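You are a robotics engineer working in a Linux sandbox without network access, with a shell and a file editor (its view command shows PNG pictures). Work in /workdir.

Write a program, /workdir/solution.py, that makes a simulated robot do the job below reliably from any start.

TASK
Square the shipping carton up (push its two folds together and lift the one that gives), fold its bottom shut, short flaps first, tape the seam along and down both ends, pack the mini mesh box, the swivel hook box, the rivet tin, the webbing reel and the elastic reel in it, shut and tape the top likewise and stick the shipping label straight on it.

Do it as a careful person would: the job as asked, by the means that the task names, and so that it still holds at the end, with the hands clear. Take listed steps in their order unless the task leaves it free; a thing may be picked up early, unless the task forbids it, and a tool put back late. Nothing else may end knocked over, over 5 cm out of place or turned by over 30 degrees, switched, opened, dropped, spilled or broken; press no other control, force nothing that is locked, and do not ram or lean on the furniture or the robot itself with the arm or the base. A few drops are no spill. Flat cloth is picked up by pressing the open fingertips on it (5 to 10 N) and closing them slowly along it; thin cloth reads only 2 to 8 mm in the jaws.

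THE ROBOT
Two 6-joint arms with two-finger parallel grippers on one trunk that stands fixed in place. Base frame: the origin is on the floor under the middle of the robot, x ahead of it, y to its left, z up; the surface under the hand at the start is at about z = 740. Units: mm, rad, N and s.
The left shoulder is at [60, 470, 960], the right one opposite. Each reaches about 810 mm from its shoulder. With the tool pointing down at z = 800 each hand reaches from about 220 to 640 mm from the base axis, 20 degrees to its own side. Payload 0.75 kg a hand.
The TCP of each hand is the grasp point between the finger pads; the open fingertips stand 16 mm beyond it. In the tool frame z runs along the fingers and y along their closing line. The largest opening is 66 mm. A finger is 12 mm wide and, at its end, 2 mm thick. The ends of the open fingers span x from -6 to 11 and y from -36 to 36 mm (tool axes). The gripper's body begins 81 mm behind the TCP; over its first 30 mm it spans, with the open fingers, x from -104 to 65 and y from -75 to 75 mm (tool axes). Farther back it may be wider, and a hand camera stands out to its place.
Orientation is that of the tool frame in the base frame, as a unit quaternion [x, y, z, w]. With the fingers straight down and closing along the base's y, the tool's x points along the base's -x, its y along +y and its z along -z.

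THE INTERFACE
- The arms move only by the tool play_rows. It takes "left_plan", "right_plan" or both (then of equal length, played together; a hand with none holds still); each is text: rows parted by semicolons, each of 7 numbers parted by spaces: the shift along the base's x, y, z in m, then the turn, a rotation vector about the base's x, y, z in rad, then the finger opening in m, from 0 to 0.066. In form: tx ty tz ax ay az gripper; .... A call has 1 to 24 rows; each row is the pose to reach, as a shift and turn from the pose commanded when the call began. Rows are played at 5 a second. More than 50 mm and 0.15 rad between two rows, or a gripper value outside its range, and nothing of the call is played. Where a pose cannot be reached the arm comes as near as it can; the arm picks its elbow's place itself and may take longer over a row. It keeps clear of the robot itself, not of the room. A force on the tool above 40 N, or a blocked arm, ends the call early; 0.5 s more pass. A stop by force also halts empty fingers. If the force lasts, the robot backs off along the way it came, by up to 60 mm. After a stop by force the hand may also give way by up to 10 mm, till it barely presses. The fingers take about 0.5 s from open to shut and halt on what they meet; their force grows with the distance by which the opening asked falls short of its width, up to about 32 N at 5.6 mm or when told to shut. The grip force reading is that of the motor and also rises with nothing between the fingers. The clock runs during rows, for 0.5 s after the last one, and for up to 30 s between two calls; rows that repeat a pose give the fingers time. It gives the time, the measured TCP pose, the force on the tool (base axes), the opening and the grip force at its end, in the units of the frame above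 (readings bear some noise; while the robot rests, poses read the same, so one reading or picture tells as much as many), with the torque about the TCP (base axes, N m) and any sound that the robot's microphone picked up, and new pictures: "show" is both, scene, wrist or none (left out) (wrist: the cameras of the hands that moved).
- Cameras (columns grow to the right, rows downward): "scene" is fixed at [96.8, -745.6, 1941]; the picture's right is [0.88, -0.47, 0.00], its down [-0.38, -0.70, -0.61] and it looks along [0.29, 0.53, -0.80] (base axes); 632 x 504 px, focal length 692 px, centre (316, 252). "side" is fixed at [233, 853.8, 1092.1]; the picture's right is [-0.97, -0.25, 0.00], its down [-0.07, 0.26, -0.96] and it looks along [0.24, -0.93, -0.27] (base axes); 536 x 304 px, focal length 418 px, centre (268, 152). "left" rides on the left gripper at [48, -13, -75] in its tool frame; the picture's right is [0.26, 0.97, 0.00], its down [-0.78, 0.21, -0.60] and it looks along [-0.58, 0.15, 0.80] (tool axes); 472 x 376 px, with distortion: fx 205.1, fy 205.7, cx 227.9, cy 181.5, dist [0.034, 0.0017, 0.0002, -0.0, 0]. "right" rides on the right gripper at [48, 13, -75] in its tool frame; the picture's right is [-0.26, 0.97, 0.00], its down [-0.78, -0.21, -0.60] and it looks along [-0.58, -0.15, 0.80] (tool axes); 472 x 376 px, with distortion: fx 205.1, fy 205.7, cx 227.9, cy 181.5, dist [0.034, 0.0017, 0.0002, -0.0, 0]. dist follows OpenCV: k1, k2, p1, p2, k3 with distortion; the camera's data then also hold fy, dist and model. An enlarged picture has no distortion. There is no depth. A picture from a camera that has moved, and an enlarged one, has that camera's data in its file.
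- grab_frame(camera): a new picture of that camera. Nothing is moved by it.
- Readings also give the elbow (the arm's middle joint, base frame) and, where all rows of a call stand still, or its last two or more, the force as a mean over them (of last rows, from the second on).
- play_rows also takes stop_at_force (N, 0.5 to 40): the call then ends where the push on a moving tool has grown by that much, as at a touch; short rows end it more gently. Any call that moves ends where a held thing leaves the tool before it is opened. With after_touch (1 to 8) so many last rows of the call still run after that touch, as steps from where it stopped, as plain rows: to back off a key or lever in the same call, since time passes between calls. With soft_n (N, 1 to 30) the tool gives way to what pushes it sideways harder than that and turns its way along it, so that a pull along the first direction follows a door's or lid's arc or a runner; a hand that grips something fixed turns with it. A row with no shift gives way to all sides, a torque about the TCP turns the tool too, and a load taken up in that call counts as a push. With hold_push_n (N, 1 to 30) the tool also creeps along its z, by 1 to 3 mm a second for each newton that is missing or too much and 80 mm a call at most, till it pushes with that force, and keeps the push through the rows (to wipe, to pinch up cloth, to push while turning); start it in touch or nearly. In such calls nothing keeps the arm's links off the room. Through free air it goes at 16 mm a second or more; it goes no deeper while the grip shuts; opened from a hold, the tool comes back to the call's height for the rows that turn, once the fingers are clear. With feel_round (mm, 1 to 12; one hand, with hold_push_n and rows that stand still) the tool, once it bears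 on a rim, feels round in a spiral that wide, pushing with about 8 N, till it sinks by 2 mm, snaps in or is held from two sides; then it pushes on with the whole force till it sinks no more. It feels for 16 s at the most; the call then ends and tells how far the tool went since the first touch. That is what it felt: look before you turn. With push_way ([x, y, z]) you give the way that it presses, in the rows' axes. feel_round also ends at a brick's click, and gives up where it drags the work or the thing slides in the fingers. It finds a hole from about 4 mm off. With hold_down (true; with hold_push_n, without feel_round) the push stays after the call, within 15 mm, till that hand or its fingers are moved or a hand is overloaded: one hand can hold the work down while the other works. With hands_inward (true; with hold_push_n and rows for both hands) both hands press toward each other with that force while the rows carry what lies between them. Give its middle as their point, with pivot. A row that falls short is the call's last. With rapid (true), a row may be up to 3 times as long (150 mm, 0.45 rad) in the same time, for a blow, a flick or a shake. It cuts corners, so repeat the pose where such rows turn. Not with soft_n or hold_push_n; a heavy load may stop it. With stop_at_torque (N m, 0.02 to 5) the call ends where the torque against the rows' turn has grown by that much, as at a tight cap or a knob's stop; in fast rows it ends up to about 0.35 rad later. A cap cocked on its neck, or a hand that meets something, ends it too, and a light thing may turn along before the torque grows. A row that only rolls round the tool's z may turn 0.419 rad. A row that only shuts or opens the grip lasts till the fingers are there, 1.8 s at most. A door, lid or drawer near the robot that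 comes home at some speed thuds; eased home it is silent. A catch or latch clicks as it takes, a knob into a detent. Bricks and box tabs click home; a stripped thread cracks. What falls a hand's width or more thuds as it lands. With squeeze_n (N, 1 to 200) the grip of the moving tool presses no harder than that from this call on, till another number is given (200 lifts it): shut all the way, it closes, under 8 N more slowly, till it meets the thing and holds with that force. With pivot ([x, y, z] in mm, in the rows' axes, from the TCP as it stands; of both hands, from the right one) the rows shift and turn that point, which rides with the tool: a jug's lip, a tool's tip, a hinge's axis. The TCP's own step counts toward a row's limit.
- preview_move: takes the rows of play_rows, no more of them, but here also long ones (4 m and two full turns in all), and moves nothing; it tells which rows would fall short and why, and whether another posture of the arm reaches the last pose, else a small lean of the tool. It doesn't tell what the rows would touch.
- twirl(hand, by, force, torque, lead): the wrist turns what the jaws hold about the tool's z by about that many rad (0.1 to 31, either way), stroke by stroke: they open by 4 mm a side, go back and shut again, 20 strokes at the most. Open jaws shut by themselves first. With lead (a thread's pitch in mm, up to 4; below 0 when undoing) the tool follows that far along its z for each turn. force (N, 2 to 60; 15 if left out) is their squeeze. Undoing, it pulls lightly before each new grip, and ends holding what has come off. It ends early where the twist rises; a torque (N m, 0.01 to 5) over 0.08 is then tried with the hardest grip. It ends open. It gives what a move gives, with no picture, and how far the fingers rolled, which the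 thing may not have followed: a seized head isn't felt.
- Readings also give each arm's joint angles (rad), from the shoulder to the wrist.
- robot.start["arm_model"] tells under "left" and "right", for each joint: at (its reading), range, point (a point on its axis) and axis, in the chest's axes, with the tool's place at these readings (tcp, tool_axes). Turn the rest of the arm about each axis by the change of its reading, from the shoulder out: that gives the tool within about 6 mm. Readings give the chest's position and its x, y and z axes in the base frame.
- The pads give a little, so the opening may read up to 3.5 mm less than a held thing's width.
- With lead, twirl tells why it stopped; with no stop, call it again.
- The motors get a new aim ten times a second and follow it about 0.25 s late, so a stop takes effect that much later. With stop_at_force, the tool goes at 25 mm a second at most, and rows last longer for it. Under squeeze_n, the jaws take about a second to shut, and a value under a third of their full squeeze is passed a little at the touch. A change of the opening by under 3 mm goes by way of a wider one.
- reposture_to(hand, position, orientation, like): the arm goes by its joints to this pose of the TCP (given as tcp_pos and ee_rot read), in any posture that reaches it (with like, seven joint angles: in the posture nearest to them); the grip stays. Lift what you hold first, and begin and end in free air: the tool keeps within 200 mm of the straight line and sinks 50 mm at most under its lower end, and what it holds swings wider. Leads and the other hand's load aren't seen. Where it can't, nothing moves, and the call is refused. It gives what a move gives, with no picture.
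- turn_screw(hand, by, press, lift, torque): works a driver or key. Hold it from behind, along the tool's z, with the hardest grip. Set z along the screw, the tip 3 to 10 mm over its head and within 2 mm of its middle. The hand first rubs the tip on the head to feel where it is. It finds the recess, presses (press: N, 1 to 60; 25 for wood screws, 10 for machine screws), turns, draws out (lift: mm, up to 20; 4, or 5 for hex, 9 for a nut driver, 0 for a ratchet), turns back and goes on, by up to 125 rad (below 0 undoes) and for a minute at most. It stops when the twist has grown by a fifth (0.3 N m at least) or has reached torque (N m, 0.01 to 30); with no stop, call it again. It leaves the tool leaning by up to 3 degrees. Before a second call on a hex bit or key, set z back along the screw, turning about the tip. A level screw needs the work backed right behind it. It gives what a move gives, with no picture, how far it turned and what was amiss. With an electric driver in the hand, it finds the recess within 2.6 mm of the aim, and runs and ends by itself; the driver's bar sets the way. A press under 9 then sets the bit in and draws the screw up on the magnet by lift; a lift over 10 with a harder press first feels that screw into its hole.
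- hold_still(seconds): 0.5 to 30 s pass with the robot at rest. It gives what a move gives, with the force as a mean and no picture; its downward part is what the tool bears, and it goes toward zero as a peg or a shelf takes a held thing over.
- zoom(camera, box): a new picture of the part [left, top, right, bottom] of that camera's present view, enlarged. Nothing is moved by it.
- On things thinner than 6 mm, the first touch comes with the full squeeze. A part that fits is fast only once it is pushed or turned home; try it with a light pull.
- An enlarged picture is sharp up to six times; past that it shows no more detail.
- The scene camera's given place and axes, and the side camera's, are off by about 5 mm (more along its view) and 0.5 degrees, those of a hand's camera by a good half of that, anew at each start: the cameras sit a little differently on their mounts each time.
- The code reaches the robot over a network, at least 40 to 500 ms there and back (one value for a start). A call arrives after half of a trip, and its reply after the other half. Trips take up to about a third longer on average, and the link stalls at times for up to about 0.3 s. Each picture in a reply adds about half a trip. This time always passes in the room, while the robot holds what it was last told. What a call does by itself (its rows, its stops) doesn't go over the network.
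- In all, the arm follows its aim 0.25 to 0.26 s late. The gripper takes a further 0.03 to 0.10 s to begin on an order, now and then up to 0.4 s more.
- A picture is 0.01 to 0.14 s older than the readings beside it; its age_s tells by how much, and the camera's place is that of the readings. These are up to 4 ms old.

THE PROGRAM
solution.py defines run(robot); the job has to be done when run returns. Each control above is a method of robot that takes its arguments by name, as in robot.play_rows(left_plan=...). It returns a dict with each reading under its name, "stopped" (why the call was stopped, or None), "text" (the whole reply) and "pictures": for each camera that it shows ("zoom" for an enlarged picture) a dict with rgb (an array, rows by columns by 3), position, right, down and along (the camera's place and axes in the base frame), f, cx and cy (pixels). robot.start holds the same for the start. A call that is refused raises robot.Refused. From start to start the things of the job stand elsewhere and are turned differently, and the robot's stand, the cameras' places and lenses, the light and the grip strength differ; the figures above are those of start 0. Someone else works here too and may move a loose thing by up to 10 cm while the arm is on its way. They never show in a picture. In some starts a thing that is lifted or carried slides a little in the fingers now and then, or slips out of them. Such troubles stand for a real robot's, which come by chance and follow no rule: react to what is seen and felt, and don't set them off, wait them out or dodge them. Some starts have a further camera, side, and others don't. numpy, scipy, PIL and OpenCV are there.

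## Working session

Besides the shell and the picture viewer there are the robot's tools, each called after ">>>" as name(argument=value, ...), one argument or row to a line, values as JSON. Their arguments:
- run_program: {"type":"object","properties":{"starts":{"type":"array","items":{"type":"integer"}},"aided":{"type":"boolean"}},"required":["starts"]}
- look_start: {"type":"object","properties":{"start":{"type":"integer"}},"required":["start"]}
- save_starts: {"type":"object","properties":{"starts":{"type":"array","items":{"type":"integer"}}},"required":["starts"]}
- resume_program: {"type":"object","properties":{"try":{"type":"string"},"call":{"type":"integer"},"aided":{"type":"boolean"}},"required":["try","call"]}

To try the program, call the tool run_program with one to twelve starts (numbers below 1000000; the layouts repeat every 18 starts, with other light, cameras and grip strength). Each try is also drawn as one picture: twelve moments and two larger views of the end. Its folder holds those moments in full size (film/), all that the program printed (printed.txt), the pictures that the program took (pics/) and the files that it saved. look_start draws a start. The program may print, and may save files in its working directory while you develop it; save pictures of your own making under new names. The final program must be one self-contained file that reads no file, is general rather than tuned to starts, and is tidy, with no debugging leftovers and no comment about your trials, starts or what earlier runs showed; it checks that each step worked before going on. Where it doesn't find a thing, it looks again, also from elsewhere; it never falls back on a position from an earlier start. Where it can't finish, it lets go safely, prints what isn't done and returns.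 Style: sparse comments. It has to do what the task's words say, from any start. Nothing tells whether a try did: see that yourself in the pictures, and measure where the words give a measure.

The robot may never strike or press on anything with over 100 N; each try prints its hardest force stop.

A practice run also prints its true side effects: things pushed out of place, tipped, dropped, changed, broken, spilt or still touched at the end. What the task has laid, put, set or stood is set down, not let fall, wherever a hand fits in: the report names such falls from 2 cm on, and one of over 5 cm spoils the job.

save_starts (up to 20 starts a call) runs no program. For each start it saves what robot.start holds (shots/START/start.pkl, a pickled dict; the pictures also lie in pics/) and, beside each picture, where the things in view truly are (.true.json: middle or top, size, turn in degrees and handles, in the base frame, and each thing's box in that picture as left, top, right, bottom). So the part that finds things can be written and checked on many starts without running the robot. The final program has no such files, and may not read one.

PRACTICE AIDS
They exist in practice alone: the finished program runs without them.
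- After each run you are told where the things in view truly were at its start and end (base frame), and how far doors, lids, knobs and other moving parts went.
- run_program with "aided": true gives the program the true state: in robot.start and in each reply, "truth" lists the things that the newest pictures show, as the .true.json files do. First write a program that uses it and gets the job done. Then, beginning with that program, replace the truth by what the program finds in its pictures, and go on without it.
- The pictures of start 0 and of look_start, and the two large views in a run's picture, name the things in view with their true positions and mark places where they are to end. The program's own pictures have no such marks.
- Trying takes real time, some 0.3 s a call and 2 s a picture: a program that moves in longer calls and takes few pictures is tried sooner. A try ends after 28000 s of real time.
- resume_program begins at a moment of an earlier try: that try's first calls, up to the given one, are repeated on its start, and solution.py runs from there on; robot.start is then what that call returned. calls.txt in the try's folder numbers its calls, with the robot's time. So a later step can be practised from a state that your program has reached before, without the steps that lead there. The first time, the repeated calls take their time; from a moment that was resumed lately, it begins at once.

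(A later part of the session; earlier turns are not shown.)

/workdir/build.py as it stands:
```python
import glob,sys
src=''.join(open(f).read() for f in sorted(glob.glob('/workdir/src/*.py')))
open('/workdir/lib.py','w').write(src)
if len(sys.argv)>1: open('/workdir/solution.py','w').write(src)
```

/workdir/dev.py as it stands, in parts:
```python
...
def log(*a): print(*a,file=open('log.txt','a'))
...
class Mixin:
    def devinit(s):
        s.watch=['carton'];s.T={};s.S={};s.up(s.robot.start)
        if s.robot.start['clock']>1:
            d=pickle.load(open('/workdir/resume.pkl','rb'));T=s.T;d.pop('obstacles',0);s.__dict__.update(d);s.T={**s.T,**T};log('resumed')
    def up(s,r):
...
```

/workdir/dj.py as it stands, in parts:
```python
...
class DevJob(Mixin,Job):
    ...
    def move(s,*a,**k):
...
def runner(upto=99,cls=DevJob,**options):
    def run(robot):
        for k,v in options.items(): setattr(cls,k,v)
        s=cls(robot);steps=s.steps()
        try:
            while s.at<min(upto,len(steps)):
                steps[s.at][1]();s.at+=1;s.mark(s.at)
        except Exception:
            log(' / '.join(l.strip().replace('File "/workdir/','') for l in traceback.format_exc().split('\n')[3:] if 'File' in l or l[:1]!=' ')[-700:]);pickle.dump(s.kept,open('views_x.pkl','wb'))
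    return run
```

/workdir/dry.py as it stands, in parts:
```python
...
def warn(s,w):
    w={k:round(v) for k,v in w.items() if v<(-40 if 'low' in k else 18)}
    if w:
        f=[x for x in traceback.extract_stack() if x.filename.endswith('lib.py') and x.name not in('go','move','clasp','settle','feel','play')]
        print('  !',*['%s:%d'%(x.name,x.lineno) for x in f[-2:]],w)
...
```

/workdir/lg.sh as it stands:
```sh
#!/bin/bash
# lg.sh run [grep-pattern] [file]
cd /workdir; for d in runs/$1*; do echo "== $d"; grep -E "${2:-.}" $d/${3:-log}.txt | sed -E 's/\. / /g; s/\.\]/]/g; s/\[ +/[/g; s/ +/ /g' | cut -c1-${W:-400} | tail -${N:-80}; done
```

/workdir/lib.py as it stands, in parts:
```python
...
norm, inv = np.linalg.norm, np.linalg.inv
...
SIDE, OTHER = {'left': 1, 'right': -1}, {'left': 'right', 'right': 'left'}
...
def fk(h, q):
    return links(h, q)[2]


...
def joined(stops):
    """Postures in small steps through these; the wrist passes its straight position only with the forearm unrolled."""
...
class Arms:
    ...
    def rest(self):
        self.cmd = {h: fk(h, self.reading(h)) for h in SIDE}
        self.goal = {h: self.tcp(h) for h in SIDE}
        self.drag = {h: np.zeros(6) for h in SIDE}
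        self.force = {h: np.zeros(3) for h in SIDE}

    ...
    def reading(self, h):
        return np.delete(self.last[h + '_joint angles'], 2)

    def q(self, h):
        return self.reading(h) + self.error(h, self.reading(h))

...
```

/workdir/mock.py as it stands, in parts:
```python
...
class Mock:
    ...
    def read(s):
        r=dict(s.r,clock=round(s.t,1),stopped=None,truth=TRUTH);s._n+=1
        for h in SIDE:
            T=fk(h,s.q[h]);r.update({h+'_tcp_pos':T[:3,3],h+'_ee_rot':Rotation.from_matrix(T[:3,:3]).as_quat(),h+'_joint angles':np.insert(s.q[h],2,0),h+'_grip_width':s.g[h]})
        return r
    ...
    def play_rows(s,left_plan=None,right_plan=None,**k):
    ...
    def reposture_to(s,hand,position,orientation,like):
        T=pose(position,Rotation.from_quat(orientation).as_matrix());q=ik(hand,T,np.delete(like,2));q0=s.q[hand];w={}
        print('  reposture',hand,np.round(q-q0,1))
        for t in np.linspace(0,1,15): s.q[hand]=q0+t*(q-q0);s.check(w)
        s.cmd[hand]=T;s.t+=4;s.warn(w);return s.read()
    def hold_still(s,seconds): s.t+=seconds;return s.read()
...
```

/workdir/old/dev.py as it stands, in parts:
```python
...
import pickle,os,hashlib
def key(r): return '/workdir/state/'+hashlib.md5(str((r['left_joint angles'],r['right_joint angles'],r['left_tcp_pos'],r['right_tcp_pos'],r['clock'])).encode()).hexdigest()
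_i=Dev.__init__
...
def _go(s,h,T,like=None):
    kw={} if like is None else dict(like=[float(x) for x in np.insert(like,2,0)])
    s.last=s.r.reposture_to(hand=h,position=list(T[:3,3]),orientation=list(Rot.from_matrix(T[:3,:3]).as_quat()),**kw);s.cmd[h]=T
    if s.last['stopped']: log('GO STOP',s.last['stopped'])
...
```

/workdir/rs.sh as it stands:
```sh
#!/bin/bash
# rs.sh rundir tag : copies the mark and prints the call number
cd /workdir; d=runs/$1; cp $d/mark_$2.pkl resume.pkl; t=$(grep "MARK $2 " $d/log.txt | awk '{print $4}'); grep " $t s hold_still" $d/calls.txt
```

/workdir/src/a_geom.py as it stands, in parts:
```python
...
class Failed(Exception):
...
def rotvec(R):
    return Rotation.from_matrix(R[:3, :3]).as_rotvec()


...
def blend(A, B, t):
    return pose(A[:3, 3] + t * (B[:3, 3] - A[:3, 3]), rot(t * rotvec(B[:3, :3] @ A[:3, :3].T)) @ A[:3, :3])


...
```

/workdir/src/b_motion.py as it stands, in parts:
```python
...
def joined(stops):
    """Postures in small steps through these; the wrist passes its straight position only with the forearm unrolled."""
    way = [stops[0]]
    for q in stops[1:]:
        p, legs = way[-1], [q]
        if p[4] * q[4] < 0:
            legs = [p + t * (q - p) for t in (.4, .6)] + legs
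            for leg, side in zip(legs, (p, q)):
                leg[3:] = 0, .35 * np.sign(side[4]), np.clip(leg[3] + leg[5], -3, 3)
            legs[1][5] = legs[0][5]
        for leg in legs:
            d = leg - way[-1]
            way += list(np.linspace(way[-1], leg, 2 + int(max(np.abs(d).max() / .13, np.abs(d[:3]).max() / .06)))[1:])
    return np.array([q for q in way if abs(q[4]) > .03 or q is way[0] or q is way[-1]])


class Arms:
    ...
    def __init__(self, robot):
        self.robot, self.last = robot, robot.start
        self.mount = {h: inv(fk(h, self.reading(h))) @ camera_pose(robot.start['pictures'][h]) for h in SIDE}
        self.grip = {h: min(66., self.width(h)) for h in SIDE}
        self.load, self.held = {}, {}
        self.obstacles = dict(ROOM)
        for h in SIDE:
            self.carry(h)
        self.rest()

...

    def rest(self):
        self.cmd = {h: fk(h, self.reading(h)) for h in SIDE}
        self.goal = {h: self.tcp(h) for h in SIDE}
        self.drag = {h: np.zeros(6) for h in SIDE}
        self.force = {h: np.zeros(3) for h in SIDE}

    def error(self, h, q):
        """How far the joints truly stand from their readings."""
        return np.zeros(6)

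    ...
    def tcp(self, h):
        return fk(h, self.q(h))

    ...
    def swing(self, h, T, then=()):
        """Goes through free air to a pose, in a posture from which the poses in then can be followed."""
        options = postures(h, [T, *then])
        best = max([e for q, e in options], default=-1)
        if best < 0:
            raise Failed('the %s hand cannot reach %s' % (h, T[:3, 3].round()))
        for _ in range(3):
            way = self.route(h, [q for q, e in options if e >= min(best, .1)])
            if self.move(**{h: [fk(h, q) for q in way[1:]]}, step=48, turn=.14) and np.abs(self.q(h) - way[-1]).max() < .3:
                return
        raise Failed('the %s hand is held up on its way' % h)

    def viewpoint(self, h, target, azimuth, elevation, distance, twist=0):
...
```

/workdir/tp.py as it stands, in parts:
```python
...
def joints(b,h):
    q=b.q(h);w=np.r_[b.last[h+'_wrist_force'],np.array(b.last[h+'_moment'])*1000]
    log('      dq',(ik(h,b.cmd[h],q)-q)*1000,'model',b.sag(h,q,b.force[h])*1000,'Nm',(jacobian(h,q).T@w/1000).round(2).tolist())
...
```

```bash
cd /workdir; sed -i "s/d.pop('obstacles',0);//" dev.py; cat > solution.py <<'E'
import sys
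sys.path.insert(0,'/workdir')
from dj import *
@guard
def run(robot):
    s=DevJob(robot);rng=np.random.default_rng(int(abs(robot.start['left_tcp_pos'][0])*10))
    for method in ('rows','reposture','rapid'):
      for k in range(3):
        for h in SIDE:
            arm=np.array([.3,-.1,1.9])+rng.uniform(-.2,.2,3);r=rng.uniform(-1.5,1.5)
            a,b=np.r_[arm,0,.35,r],np.r_[arm,0,-.35,r]
            way=joined([s.q(h),np.r_[arm,rng.uniform(-1,1),1.0*np.sign(s.q(h)[4]),r],a if s.q(h)[4]>0 else b]) if method!='rows' else joined([s.q(h),np.r_[arm,rng.uniform(-1,1),-.9*np.sign(s.q(h)[4]),r]])
            t=s.last['clock'];s.move(**{h:[fk(h,q) for q in way[1:]]},step=48,turn=.14);goal=way[-1];n=len(way)
            if method!='rows':
                t=s.last['clock'];goal=way[-1]*[1,1,1,1,-1,1];T=fk(h,goal)
                try:
                    if method=='reposture': s.last=robot.reposture_to(hand=h,position=list(T[:3,3]),orientation=list(Rotation.from_matrix(T[:3,:3]).as_quat()),like=list(np.insert(goal,2,0)))
                    else:
                        C=s.cmd[h];rows=[blend(C,T,x) if x!=.5 else fk(h,(goal+way[-1])/2) for x in (.5,1)]
                        s.last=robot.play_rows(**{h+'_plan':';'.join(' '.join('%.5f'%v for v in np.r_[(R[:3,3]-C[:3,3])/1000,rotvec(R@inv(C)),.066]) for R in rows)},rapid=True)
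                except robot.Refused as e: log('refused',e)
                s.rest()
            err=np.abs(s.reading(h)-goal).max()
            log(method,h,n,'dt %.1f'%(s.last['clock']-t),'err %.2f'%err,s.last['stopped'],*([s.reading(h).round(2).tolist(),goal.round(2).tolist(),s.last['text'][:260].replace('\n',' ')] if err>.2 else []))
E
```

```text
(no output)
```

>>> run_program(
  starts=[16,3],
  aided=true,
)

```text
start 16: the program ran to its end; ended at 124 s after 39 calls; force stops 0; side effects: none; picture: runs/082_start16/film.png
truly, at the start (base frame, mm): shipping carton middle [477.0, -42.0, 742.0], turned -83.0 degrees; mini mesh box middle [524.0, 330.0, 762.0], turned -2.0 degrees; shipping carton inside top [433.0, -47.0, 828.0], turned -83.0 degrees; swivel hook box middle [476.0, 246.0, 757.0], turned -2.0 degrees; rivet tin middle [578.0, 243.0, 756.0], turned -2.0 degrees; webbing reel middle [468.0, 160.0, 759.0], turned -2.0 degrees; elastic reel middle [568.0, 156.0, 765.0], turned -2.0 degrees; shipping label middle [709.0, -440.0, 815.0], turned -115.0 degrees; picking tray middle [521.0, 240.0, 746.0], turned -2.0 degrees; shipping carton front bottom flap middle [384.0, -53.0, 742.0], turned to 0.0 degrees (shut 90.0, open 0.0); shipping carton left bottom flap middle [384.0, -18.0, 749.0], turned to 0.0 degrees (shut 90.0, open 0.0); shipping carton back bottom flap middle [405.0, -222.0, 752.0], turned to 0.0 degrees (shut 90.0, open 0.0); shipping carton right bottom flap middle [413.0, -256.0, 745.0], turned to -0.0 degrees (shut 90.0, open 0.0); shipping carton left wall middle [473.0, -7.0, 749.0], turned to 2.0 degrees (shut 90.0, open 0.0); shipping carton back wall middle [498.0, -211.0, 752.0], turned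 to 178.0 degrees (shut 90.0, open 0.0); shipping carton right wall middle [502.0, -246.0, 745.0], turned to 2.0 degrees (shut 90.0, open 0.0)
truly, at the end (base frame, mm): shipping carton middle [477.0, -42.0, 742.0], turned -83.0 degrees; mini mesh box middle [524.0, 330.0, 762.0], turned -2.0 degrees; shipping carton inside top [433.0, -47.0, 828.0], turned -83.0 degrees; swivel hook box middle [476.0, 246.0, 757.0], turned -2.0 degrees; rivet tin middle [578.0, 243.0, 756.0], turned -2.0 degrees; webbing reel middle [468.0, 160.0, 759.0], turned -2.0 degrees; elastic reel middle [568.0, 156.0, 765.0], turned -2.0 degrees; shipping label middle [709.0, -440.0, 815.0], turned -115.0 degrees; blue tape gun middle [455.0, -468.0, 769.0], turned 19.0 degrees; shipping carton right wall middle [502.0, -246.0, 745.0], turned to 2.0 degrees (shut 90.0, open 0.0); shipping carton right top flap middle [591.0, -234.0, 745.0], turned to -0.0 degrees (shut 90.0, open 0.0); label feeder middle [732.0, -451.0, 777.0], turned -115.0 degrees; shipping carton back wall middle [498.0, -211.0, 752.0], turned to 178.0 degrees (shut 90.0, open 0.0); picking tray middle [521.0, 240.0, 746.0], turned -2.0 degrees; shipping carton back top flap middle [591.0, -199.0, 752.0], turned to 0.0 degrees (shut 90.0, open 0.0); shipping carton right bottom flap middle [413.0, -256.0, 745.0], turned to -0.0 degrees (shut 90.0, open 0.0)
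truly, parts that move: shipping carton front bottom flap turns from 90 (shut) to 0 (open) degrees: 0 at the start, 0 to 0 on the way, 0 at the end; shipping carton left bottom flap turns from 90 (shut) to 0 (open) degrees: 0 at the start, 0 to 0 on the way, 0 at the end; shipping carton back bottom flap turns from 90 (shut) to 0 (open) degrees: 0 at the start, 0 to 0 on the way, 0 at the end; shipping carton right bottom flap turns from 90 (shut) to 0 (open) degrees: -0 at the start, -0 to -0 on the way, -0 at the end; shipping carton left wall turns from 90 (shut) to 0 (open) degrees: 2 at the start, 2 to 2 on the way, 2 at the end; shipping carton back wall turns from 90 (shut) to 0 (open) degrees: 178 at the start, 178 to 178 on the way, 178 at the end; shipping carton right wall turns from 90 (shut) to 0 (open) degrees: 2 at the start, 2 to 2 on the way, 2 at the end; shipping carton front top flap turns from 90 (shut) to 0 (open) degrees: 0 at the start, 0 to 0 on the way, 0 at the end

start 3: the program ran to its end; ended at 116 s after 38 calls; force stops 0; side effects: none; picture: runs/082_start3/film.png
truly, at the start (base frame, mm): shipping carton middle [484.0, -4.0, 742.0], turned -120.0 degrees; mini mesh box middle [550.0, 313.0, 762.0], turned 96.0 degrees; shipping carton inside top [445.0, 18.0, 828.0], turned -120.0 degrees; swivel hook box middle [639.0, 277.0, 757.0], turned 96.0 degrees; rivet tin middle [629.0, 379.0, 756.0], turned 96.0 degrees; webbing reel middle [726.0, 281.0, 759.0], turned 96.0 degrees; elastic reel middle [716.0, 381.0, 765.0], turned 96.0 degrees; shipping label middle [697.0, -387.0, 815.0], turned -78.0 degrees; shipping carton back bottom flap middle [319.0, -106.0, 752.0], turned to 0.0 degrees (shut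 90.0, open 0.0); shipping carton back wall middle [400.0, -152.0, 752.0], turned to 178.0 degrees (shut 90.0, open 0.0); shipping carton right bottom flap middle [305.0, -138.0, 745.0], turned to -0.0 degrees (shut 90.0, open 0.0); shipping carton right wall middle [383.0, -183.0, 745.0], turned to 2.0 degrees (shut 90.0, open 0.0); shipping carton front bottom flap middle [402.0, 42.0, 742.0], turned to 0.0 degrees (shut 90.0, open 0.0); shipping carton left bottom flap middle [423.0, 71.0, 749.0], turned to 0.0 degrees (shut 90.0, open 0.0); shipping carton back top flap middle [482.0, -198.0, 752.0], turned to 0.0 degrees (shut 90.0, open 0.0); shipping carton left wall middle [501.0, 26.0, 749.0], turned to 2.0 degrees (shut 90.0, open 0.0)
truly, at the end (base frame, mm): shipping carton middle [484.0, -4.0, 742.0], turned -120.0 degrees; mini mesh box middle [550.0, 313.0, 762.0], turned 96.0 degrees; shipping carton inside top [445.0, 18.0, 828.0], turned -120.0 degrees; swivel hook box middle [639.0, 277.0, 757.0], turned 96.0 degrees; rivet tin middle [629.0, 379.0, 756.0], turned 96.0 degrees; webbing reel middle [726.0, 281.0, 759.0], turned 96.0 degrees; elastic reel middle [716.0, 381.0, 765.0], turned 96.0 degrees; shipping label middle [697.0, -387.0, 815.0], turned -78.0 degrees; shipping carton left bottom flap middle [423.0, 71.0, 749.0], turned to 0.0 degrees (shut 90.0, open 0.0); picking tray middle [640.0, 322.0, 746.0], turned 96.0 degrees; shipping carton front bottom flap middle [402.0, 42.0, 742.0], turned to 0.0 degrees (shut 90.0, open 0.0); shipping carton left wall middle [501.0, 26.0, 749.0], turned to 2.0 degrees (shut 90.0, open 0.0); shipping carton left top flap middle [580.0, -18.0, 749.0], turned to 0.0 degrees (shut 90.0, open 0.0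); shipping carton front top flap middle [566.0, -50.0, 742.0], turned to 0.0 degrees (shut 90.0, open 0.0); label feeder middle [722.0, -381.0, 777.0], turned -78.0 degrees; shipping carton back bottom flap middle [319.0, -106.0, 752.0], turned to 0.0 degrees (shut 90.0, open 0.0)
truly, parts that move: shipping carton back bottom flap turns from 90 (shut) to 0 (open) degrees: 0 at the start, 0 to 0 on the way, 0 at the end; shipping carton back wall turns from 90 (shut) to 0 (open) degrees: 178 at the start, 178 to 178 on the way, 178 at the end; shipping carton right bottom flap turns from 90 (shut) to 0 (open) degrees: -0 at the start, -0 to -0 on the way, -0 at the end; shipping carton right wall turns from 90 (shut) to 0 (open) degrees: 2 at the start, 2 to 2 on the way, 2 at the end; shipping carton front bottom flap turns from 90 (shut) to 0 (open) degrees: 0 at the start, 0 to 0 on the way, 0 at the end; shipping carton left bottom flap turns from 90 (shut) to 0 (open) degrees: 0 at the start, 0 to 0 on the way, 0 at the end; shipping carton back top flap turns from 90 (shut) to 0 (open) degrees: 0 at the start, 0 to 0 on the way, 0 at the end; shipping carton left wall turns from 90 (shut) to 0 (open) degrees: 2 at the start, 2 to 2 on the way, 2 at the end
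```

```bash
cd /workdir; N=120 W=430 ./lg.sh 082
```

```text
== runs/082_start16
OFF 5.6 [91] False
rows left 22 dt 5.6 err 1.41 None [0.45, 0.12, 1.66, 0.48, 0.03, -0.82] [0.34, 0.01, 1.74, -0.93, -0.9, -0.76] clock: 5.6 left_tcp_pos: [582.1, 214.3, 1142.5] left_ee_rot: [0.306, 0.723, -0.041, 0.618] left_wrist_force: [7.6, -1.9, 0.6] left_moment: [0.08, 0.1, -0.06] left_grip_width: 66.2 left_grasp_force: 0.1 left_joint angles: [0.45, 0.115, 0.0, 1.663, 0.48, 0.031, 
rows right 22 dt 6.9 err 0.01 None
OFF 14.7 [57] False
rows left 15 dt 2.2 err 0.94 None [0.38, -0.01, 1.84, 0.23, 0.04, -0.91] [0.31, -0.13, 2.03, -0.31, -0.9, -0.89] clock: 14.7 left_tcp_pos: [557.4, 267.9, 1126.6] left_ee_rot: [0.407, 0.691, 0.084, 0.591] left_wrist_force: [6.4, -2.8, 0.6] left_moment: [0.04, 0.04, -0.02] left_grip_width: 66.2 left_grasp_force: 0.0 left_joint angles: [0.382, -0.014, 0.0, 1.843, 0.234, 0.0
OFF 23.5 [38] False
rows right 23 dt 8.8 err 2.59 None [0.12, -0.01, 1.53, -3.06, -0.9, 1.24] [0.37, -0.07, 1.85, -0.91, 0.9, -1.34] clock: 23.5 left_tcp_pos: [556.8, 268.3, 1127.0] left_ee_rot: [0.405, 0.692, 0.082, 0.592] left_wrist_force: [4.2, -2.3, -0.2] left_moment: [0.04, -0.02, -0.01] left_grip_width: 66.2 left_grasp_force: 0.0 left_joint angles: [0.382, -0.017, 0.0, 1.847, 0.269, 0
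rows left 21 dt 5.5 err 0.03 None
rows right 43 dt 10.7 err 0.01 None
reposture left 21 dt 1.7 err 0.02 None
reposture right 13 dt 1.9 err 0.01 None
reposture left 21 dt 1.9 err 0.02 None
reposture right 19 dt 1.7 err 0.02 None
reposture left 13 dt 1.8 err 0.02 None
reposture right 15 dt 1.8 err 0.01 None
rapid left 15 dt 1.2 err 0.02 None
rapid right 13 dt 1.3 err 0.02 None
rapid left 17 dt 1.6 err 0.03 None
rapid right 13 dt 1.5 err 0.02 None
rapid left 14 dt 1.5 err 0.01 None
rapid right 27 dt 1.5 err 0.02 None
== runs/082_start3
OFF 3.1 [69] False
rows left 23 dt 3.1 err 1.22 None [0.42, -0.12, 1.84, 0.25, 0.04, -0.22] [0.14, -0.29, 2.06, -0.97, -0.9, 0.01] clock: 3.1 left_tcp_pos: [530.7, 260.3, 1183.8] left_ee_rot: [0.153, 0.754, -0.142, 0.623] left_wrist_force: [6.6, -2.0, 0.4] left_moment: [0.08, 0.09, -0.05] left_grip_width: 65.8 left_grasp_force: 0.1 left_joint angles: [0.415, -0.122, 0.0, 1.841, 0.248, 0.0
rows right 25 dt 6.6 err 0.01 None
OFF 11.7 [52] False
rows left 15 dt 2.0 err 0.93 None [0.44, -0.15, 1.93, 0.22, 0.03, -0.34] [0.45, -0.17, 2.0, 0.44, -0.9, -0.79] clock: 11.7 left_tcp_pos: [513.8, 257.4, 1159.0] left_ee_rot: [0.218, 0.752, -0.099, 0.614] left_wrist_force: [5.7, -2.7, 1.2] left_moment: [0.07, 0.06, -0.04] left_grip_width: 65.8 left_grasp_force: 0.0 left_joint angles: [0.436, -0.154, 0.0, 1.93, 0.215, 0.0
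rows right 26 dt 6.7 err 0.03 None
OFF 21.1 [59] False
rows left 14 dt 2.7 err 0.94 None [0.28, -0.15, 1.96, 0.22, 0.04, -0.68] [0.13, -0.13, 1.98, 0.08, -0.9, -1.03] clock: 21.1 left_tcp_pos: [537.2, 330.3, 1143.2] left_ee_rot: [0.288, 0.741, 0.05, 0.604] left_wrist_force: [5.8, -1.3, 1.9] left_moment: [0.08, 0.12, -0.02] left_grip_width: 65.8 left_grasp_force: 0.1 left_joint angles: [0.281, -0.154, 0.0, 1.958, 0.222, 0.03
OFF 28.0 [7] False
rows right 25 dt 6.9 err 0.17 None
reposture left 15 dt 1.7 err 0.02 None
reposture right 17 dt 1.7 err 0.01 None
reposture left 18 dt 1.7 err 0.02 None
reposture right 12 dt 1.7 err 0.02 None
reposture left 13 dt 1.7 err 0.02 None
reposture right 13 dt 1.7 err 0.00 None
rapid left 23 dt 1.2 err 0.02 None
rapid right 24 dt 1.2 err 0.03 None
rapid left 24 dt 1.4 err 0.03 None
rapid right 17 dt 1.1 err 0.02 None
rapid left 26 dt 1.3 err 0.01 None
rapid right 14 dt 1.3 err 0.03 None
```

```bash
cd /workdir; python3 - <<'E'
p='src/b_motion.py';s=open(p).read()
s=s.replace('''            if self.move(**{h: [fk(h, q) for q in way[1:]]}, step=48, turn=.14) and np.abs(self.q(h) - way[-1]).max() < .3:
                return
        raise Failed('the %s hand is held up on its way' % h)
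''','''            if self.follow(h, way[1:]):
                return
        raise Failed('the %s hand is held up on its way' % h)

    def follow(self, h, way):
        """Goes through these postures; where the wrist is almost straight, by its joints."""
        for straight, part in itertools.groupby(way, lambda q: abs(q[4]) < .36):
            part = list(part)
            if not straight:
                self.move(**{h: [fk(h, q) for q in part]}, step=48, turn=.14)
            for q in part[::-8][::-1] * int(straight):
                q = q - self.error(h, q)
                self.last = self.robot.reposture_to(hand=h, position=fk(h, q)[:3, 3].tolist(), like=np.insert(q, 2, 0).tolist(),
                                                    orientation=Rotation.from_matrix(fk(h, q)[:3, :3]).as_quat().tolist())
                self.rest([h])
            if self.last['stopped'] or np.abs(self.q(h) - part[-1]).max() > .3:
                self.rest([h])
                return False
        return True
''')
s=s.replace('''    def rest(self):
        self.cmd = {h: fk(h, self.reading(h)) for h in SIDE}
        self.goal = {h: self.tcp(h) for h in SIDE}
        self.drag = {h: np.zeros(6) for h in SIDE}
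        self.force = {h: np.zeros(3) for h in SIDE}
''','''    def rest(self, hands=SIDE):
        for h in hands:
            self.cmd[h], self.goal[h] = fk(h, self.reading(h)), self.tcp(h)
            self.drag[h], self.force[h] = np.zeros(6), np.zeros(3)
''')
s=s.replace("self.load, self.held = {}, {}","self.load, self.held, self.cmd, self.goal, self.drag, self.force = {}, {}, {}, {}, {}, {}")
s=s.replace("    return np.array([q for q in way if abs(q[4]) > .03 or q is way[0] or q is way[-1]])","    return np.array(way)")
s=s.replace('''    """Postures in small steps through these; the wrist passes its straight position only with the forearm unrolled."""''','''    """Postures in small steps through these; the wrist passes its straight position with the forearm unrolled."""''')
open(p,'w').write(s)
p='mock.py';s=open(p).read()
s=s.replace("        print('  reposture',hand,np.round(q-q0,1))\n","").replace("s.cmd[hand]=T;s.t+=4;s.warn(w)","s.cmd[hand]=T;s.t+=2;w.pop(hand[0]+'ease');s.warn(w)")
open(p,'w').write(s)
E
./last.sh >/dev/null; python3 mont.py v/a.png 3 1 $(ls runs/079_start16/pics/*.png | grep -E "left|right" | tail -3) $(ls runs/079_start9/pics/*.png | grep -E "left|right" | tail -3)
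```

```text
Traceback (most recent call last):
  File "/workdir/mont.py", line 18, in <module>
    mont(sys.argv[4:],sys.argv[1],int(sys.argv[2]),float(sys.argv[3]))
    ~~~~^^^^^^^^^^^^^^^^^^^^^^^^^^^^^^^^^^^^^^^^^^^^^^^^^^^^^^^^^^^^^^
  File "/workdir/mont.py", line 12, in mont
    H=max(i.shape[0] for i in ims);W=max(i.shape[1] for i in ims)
ValueError: max() iterable argument is empty
```

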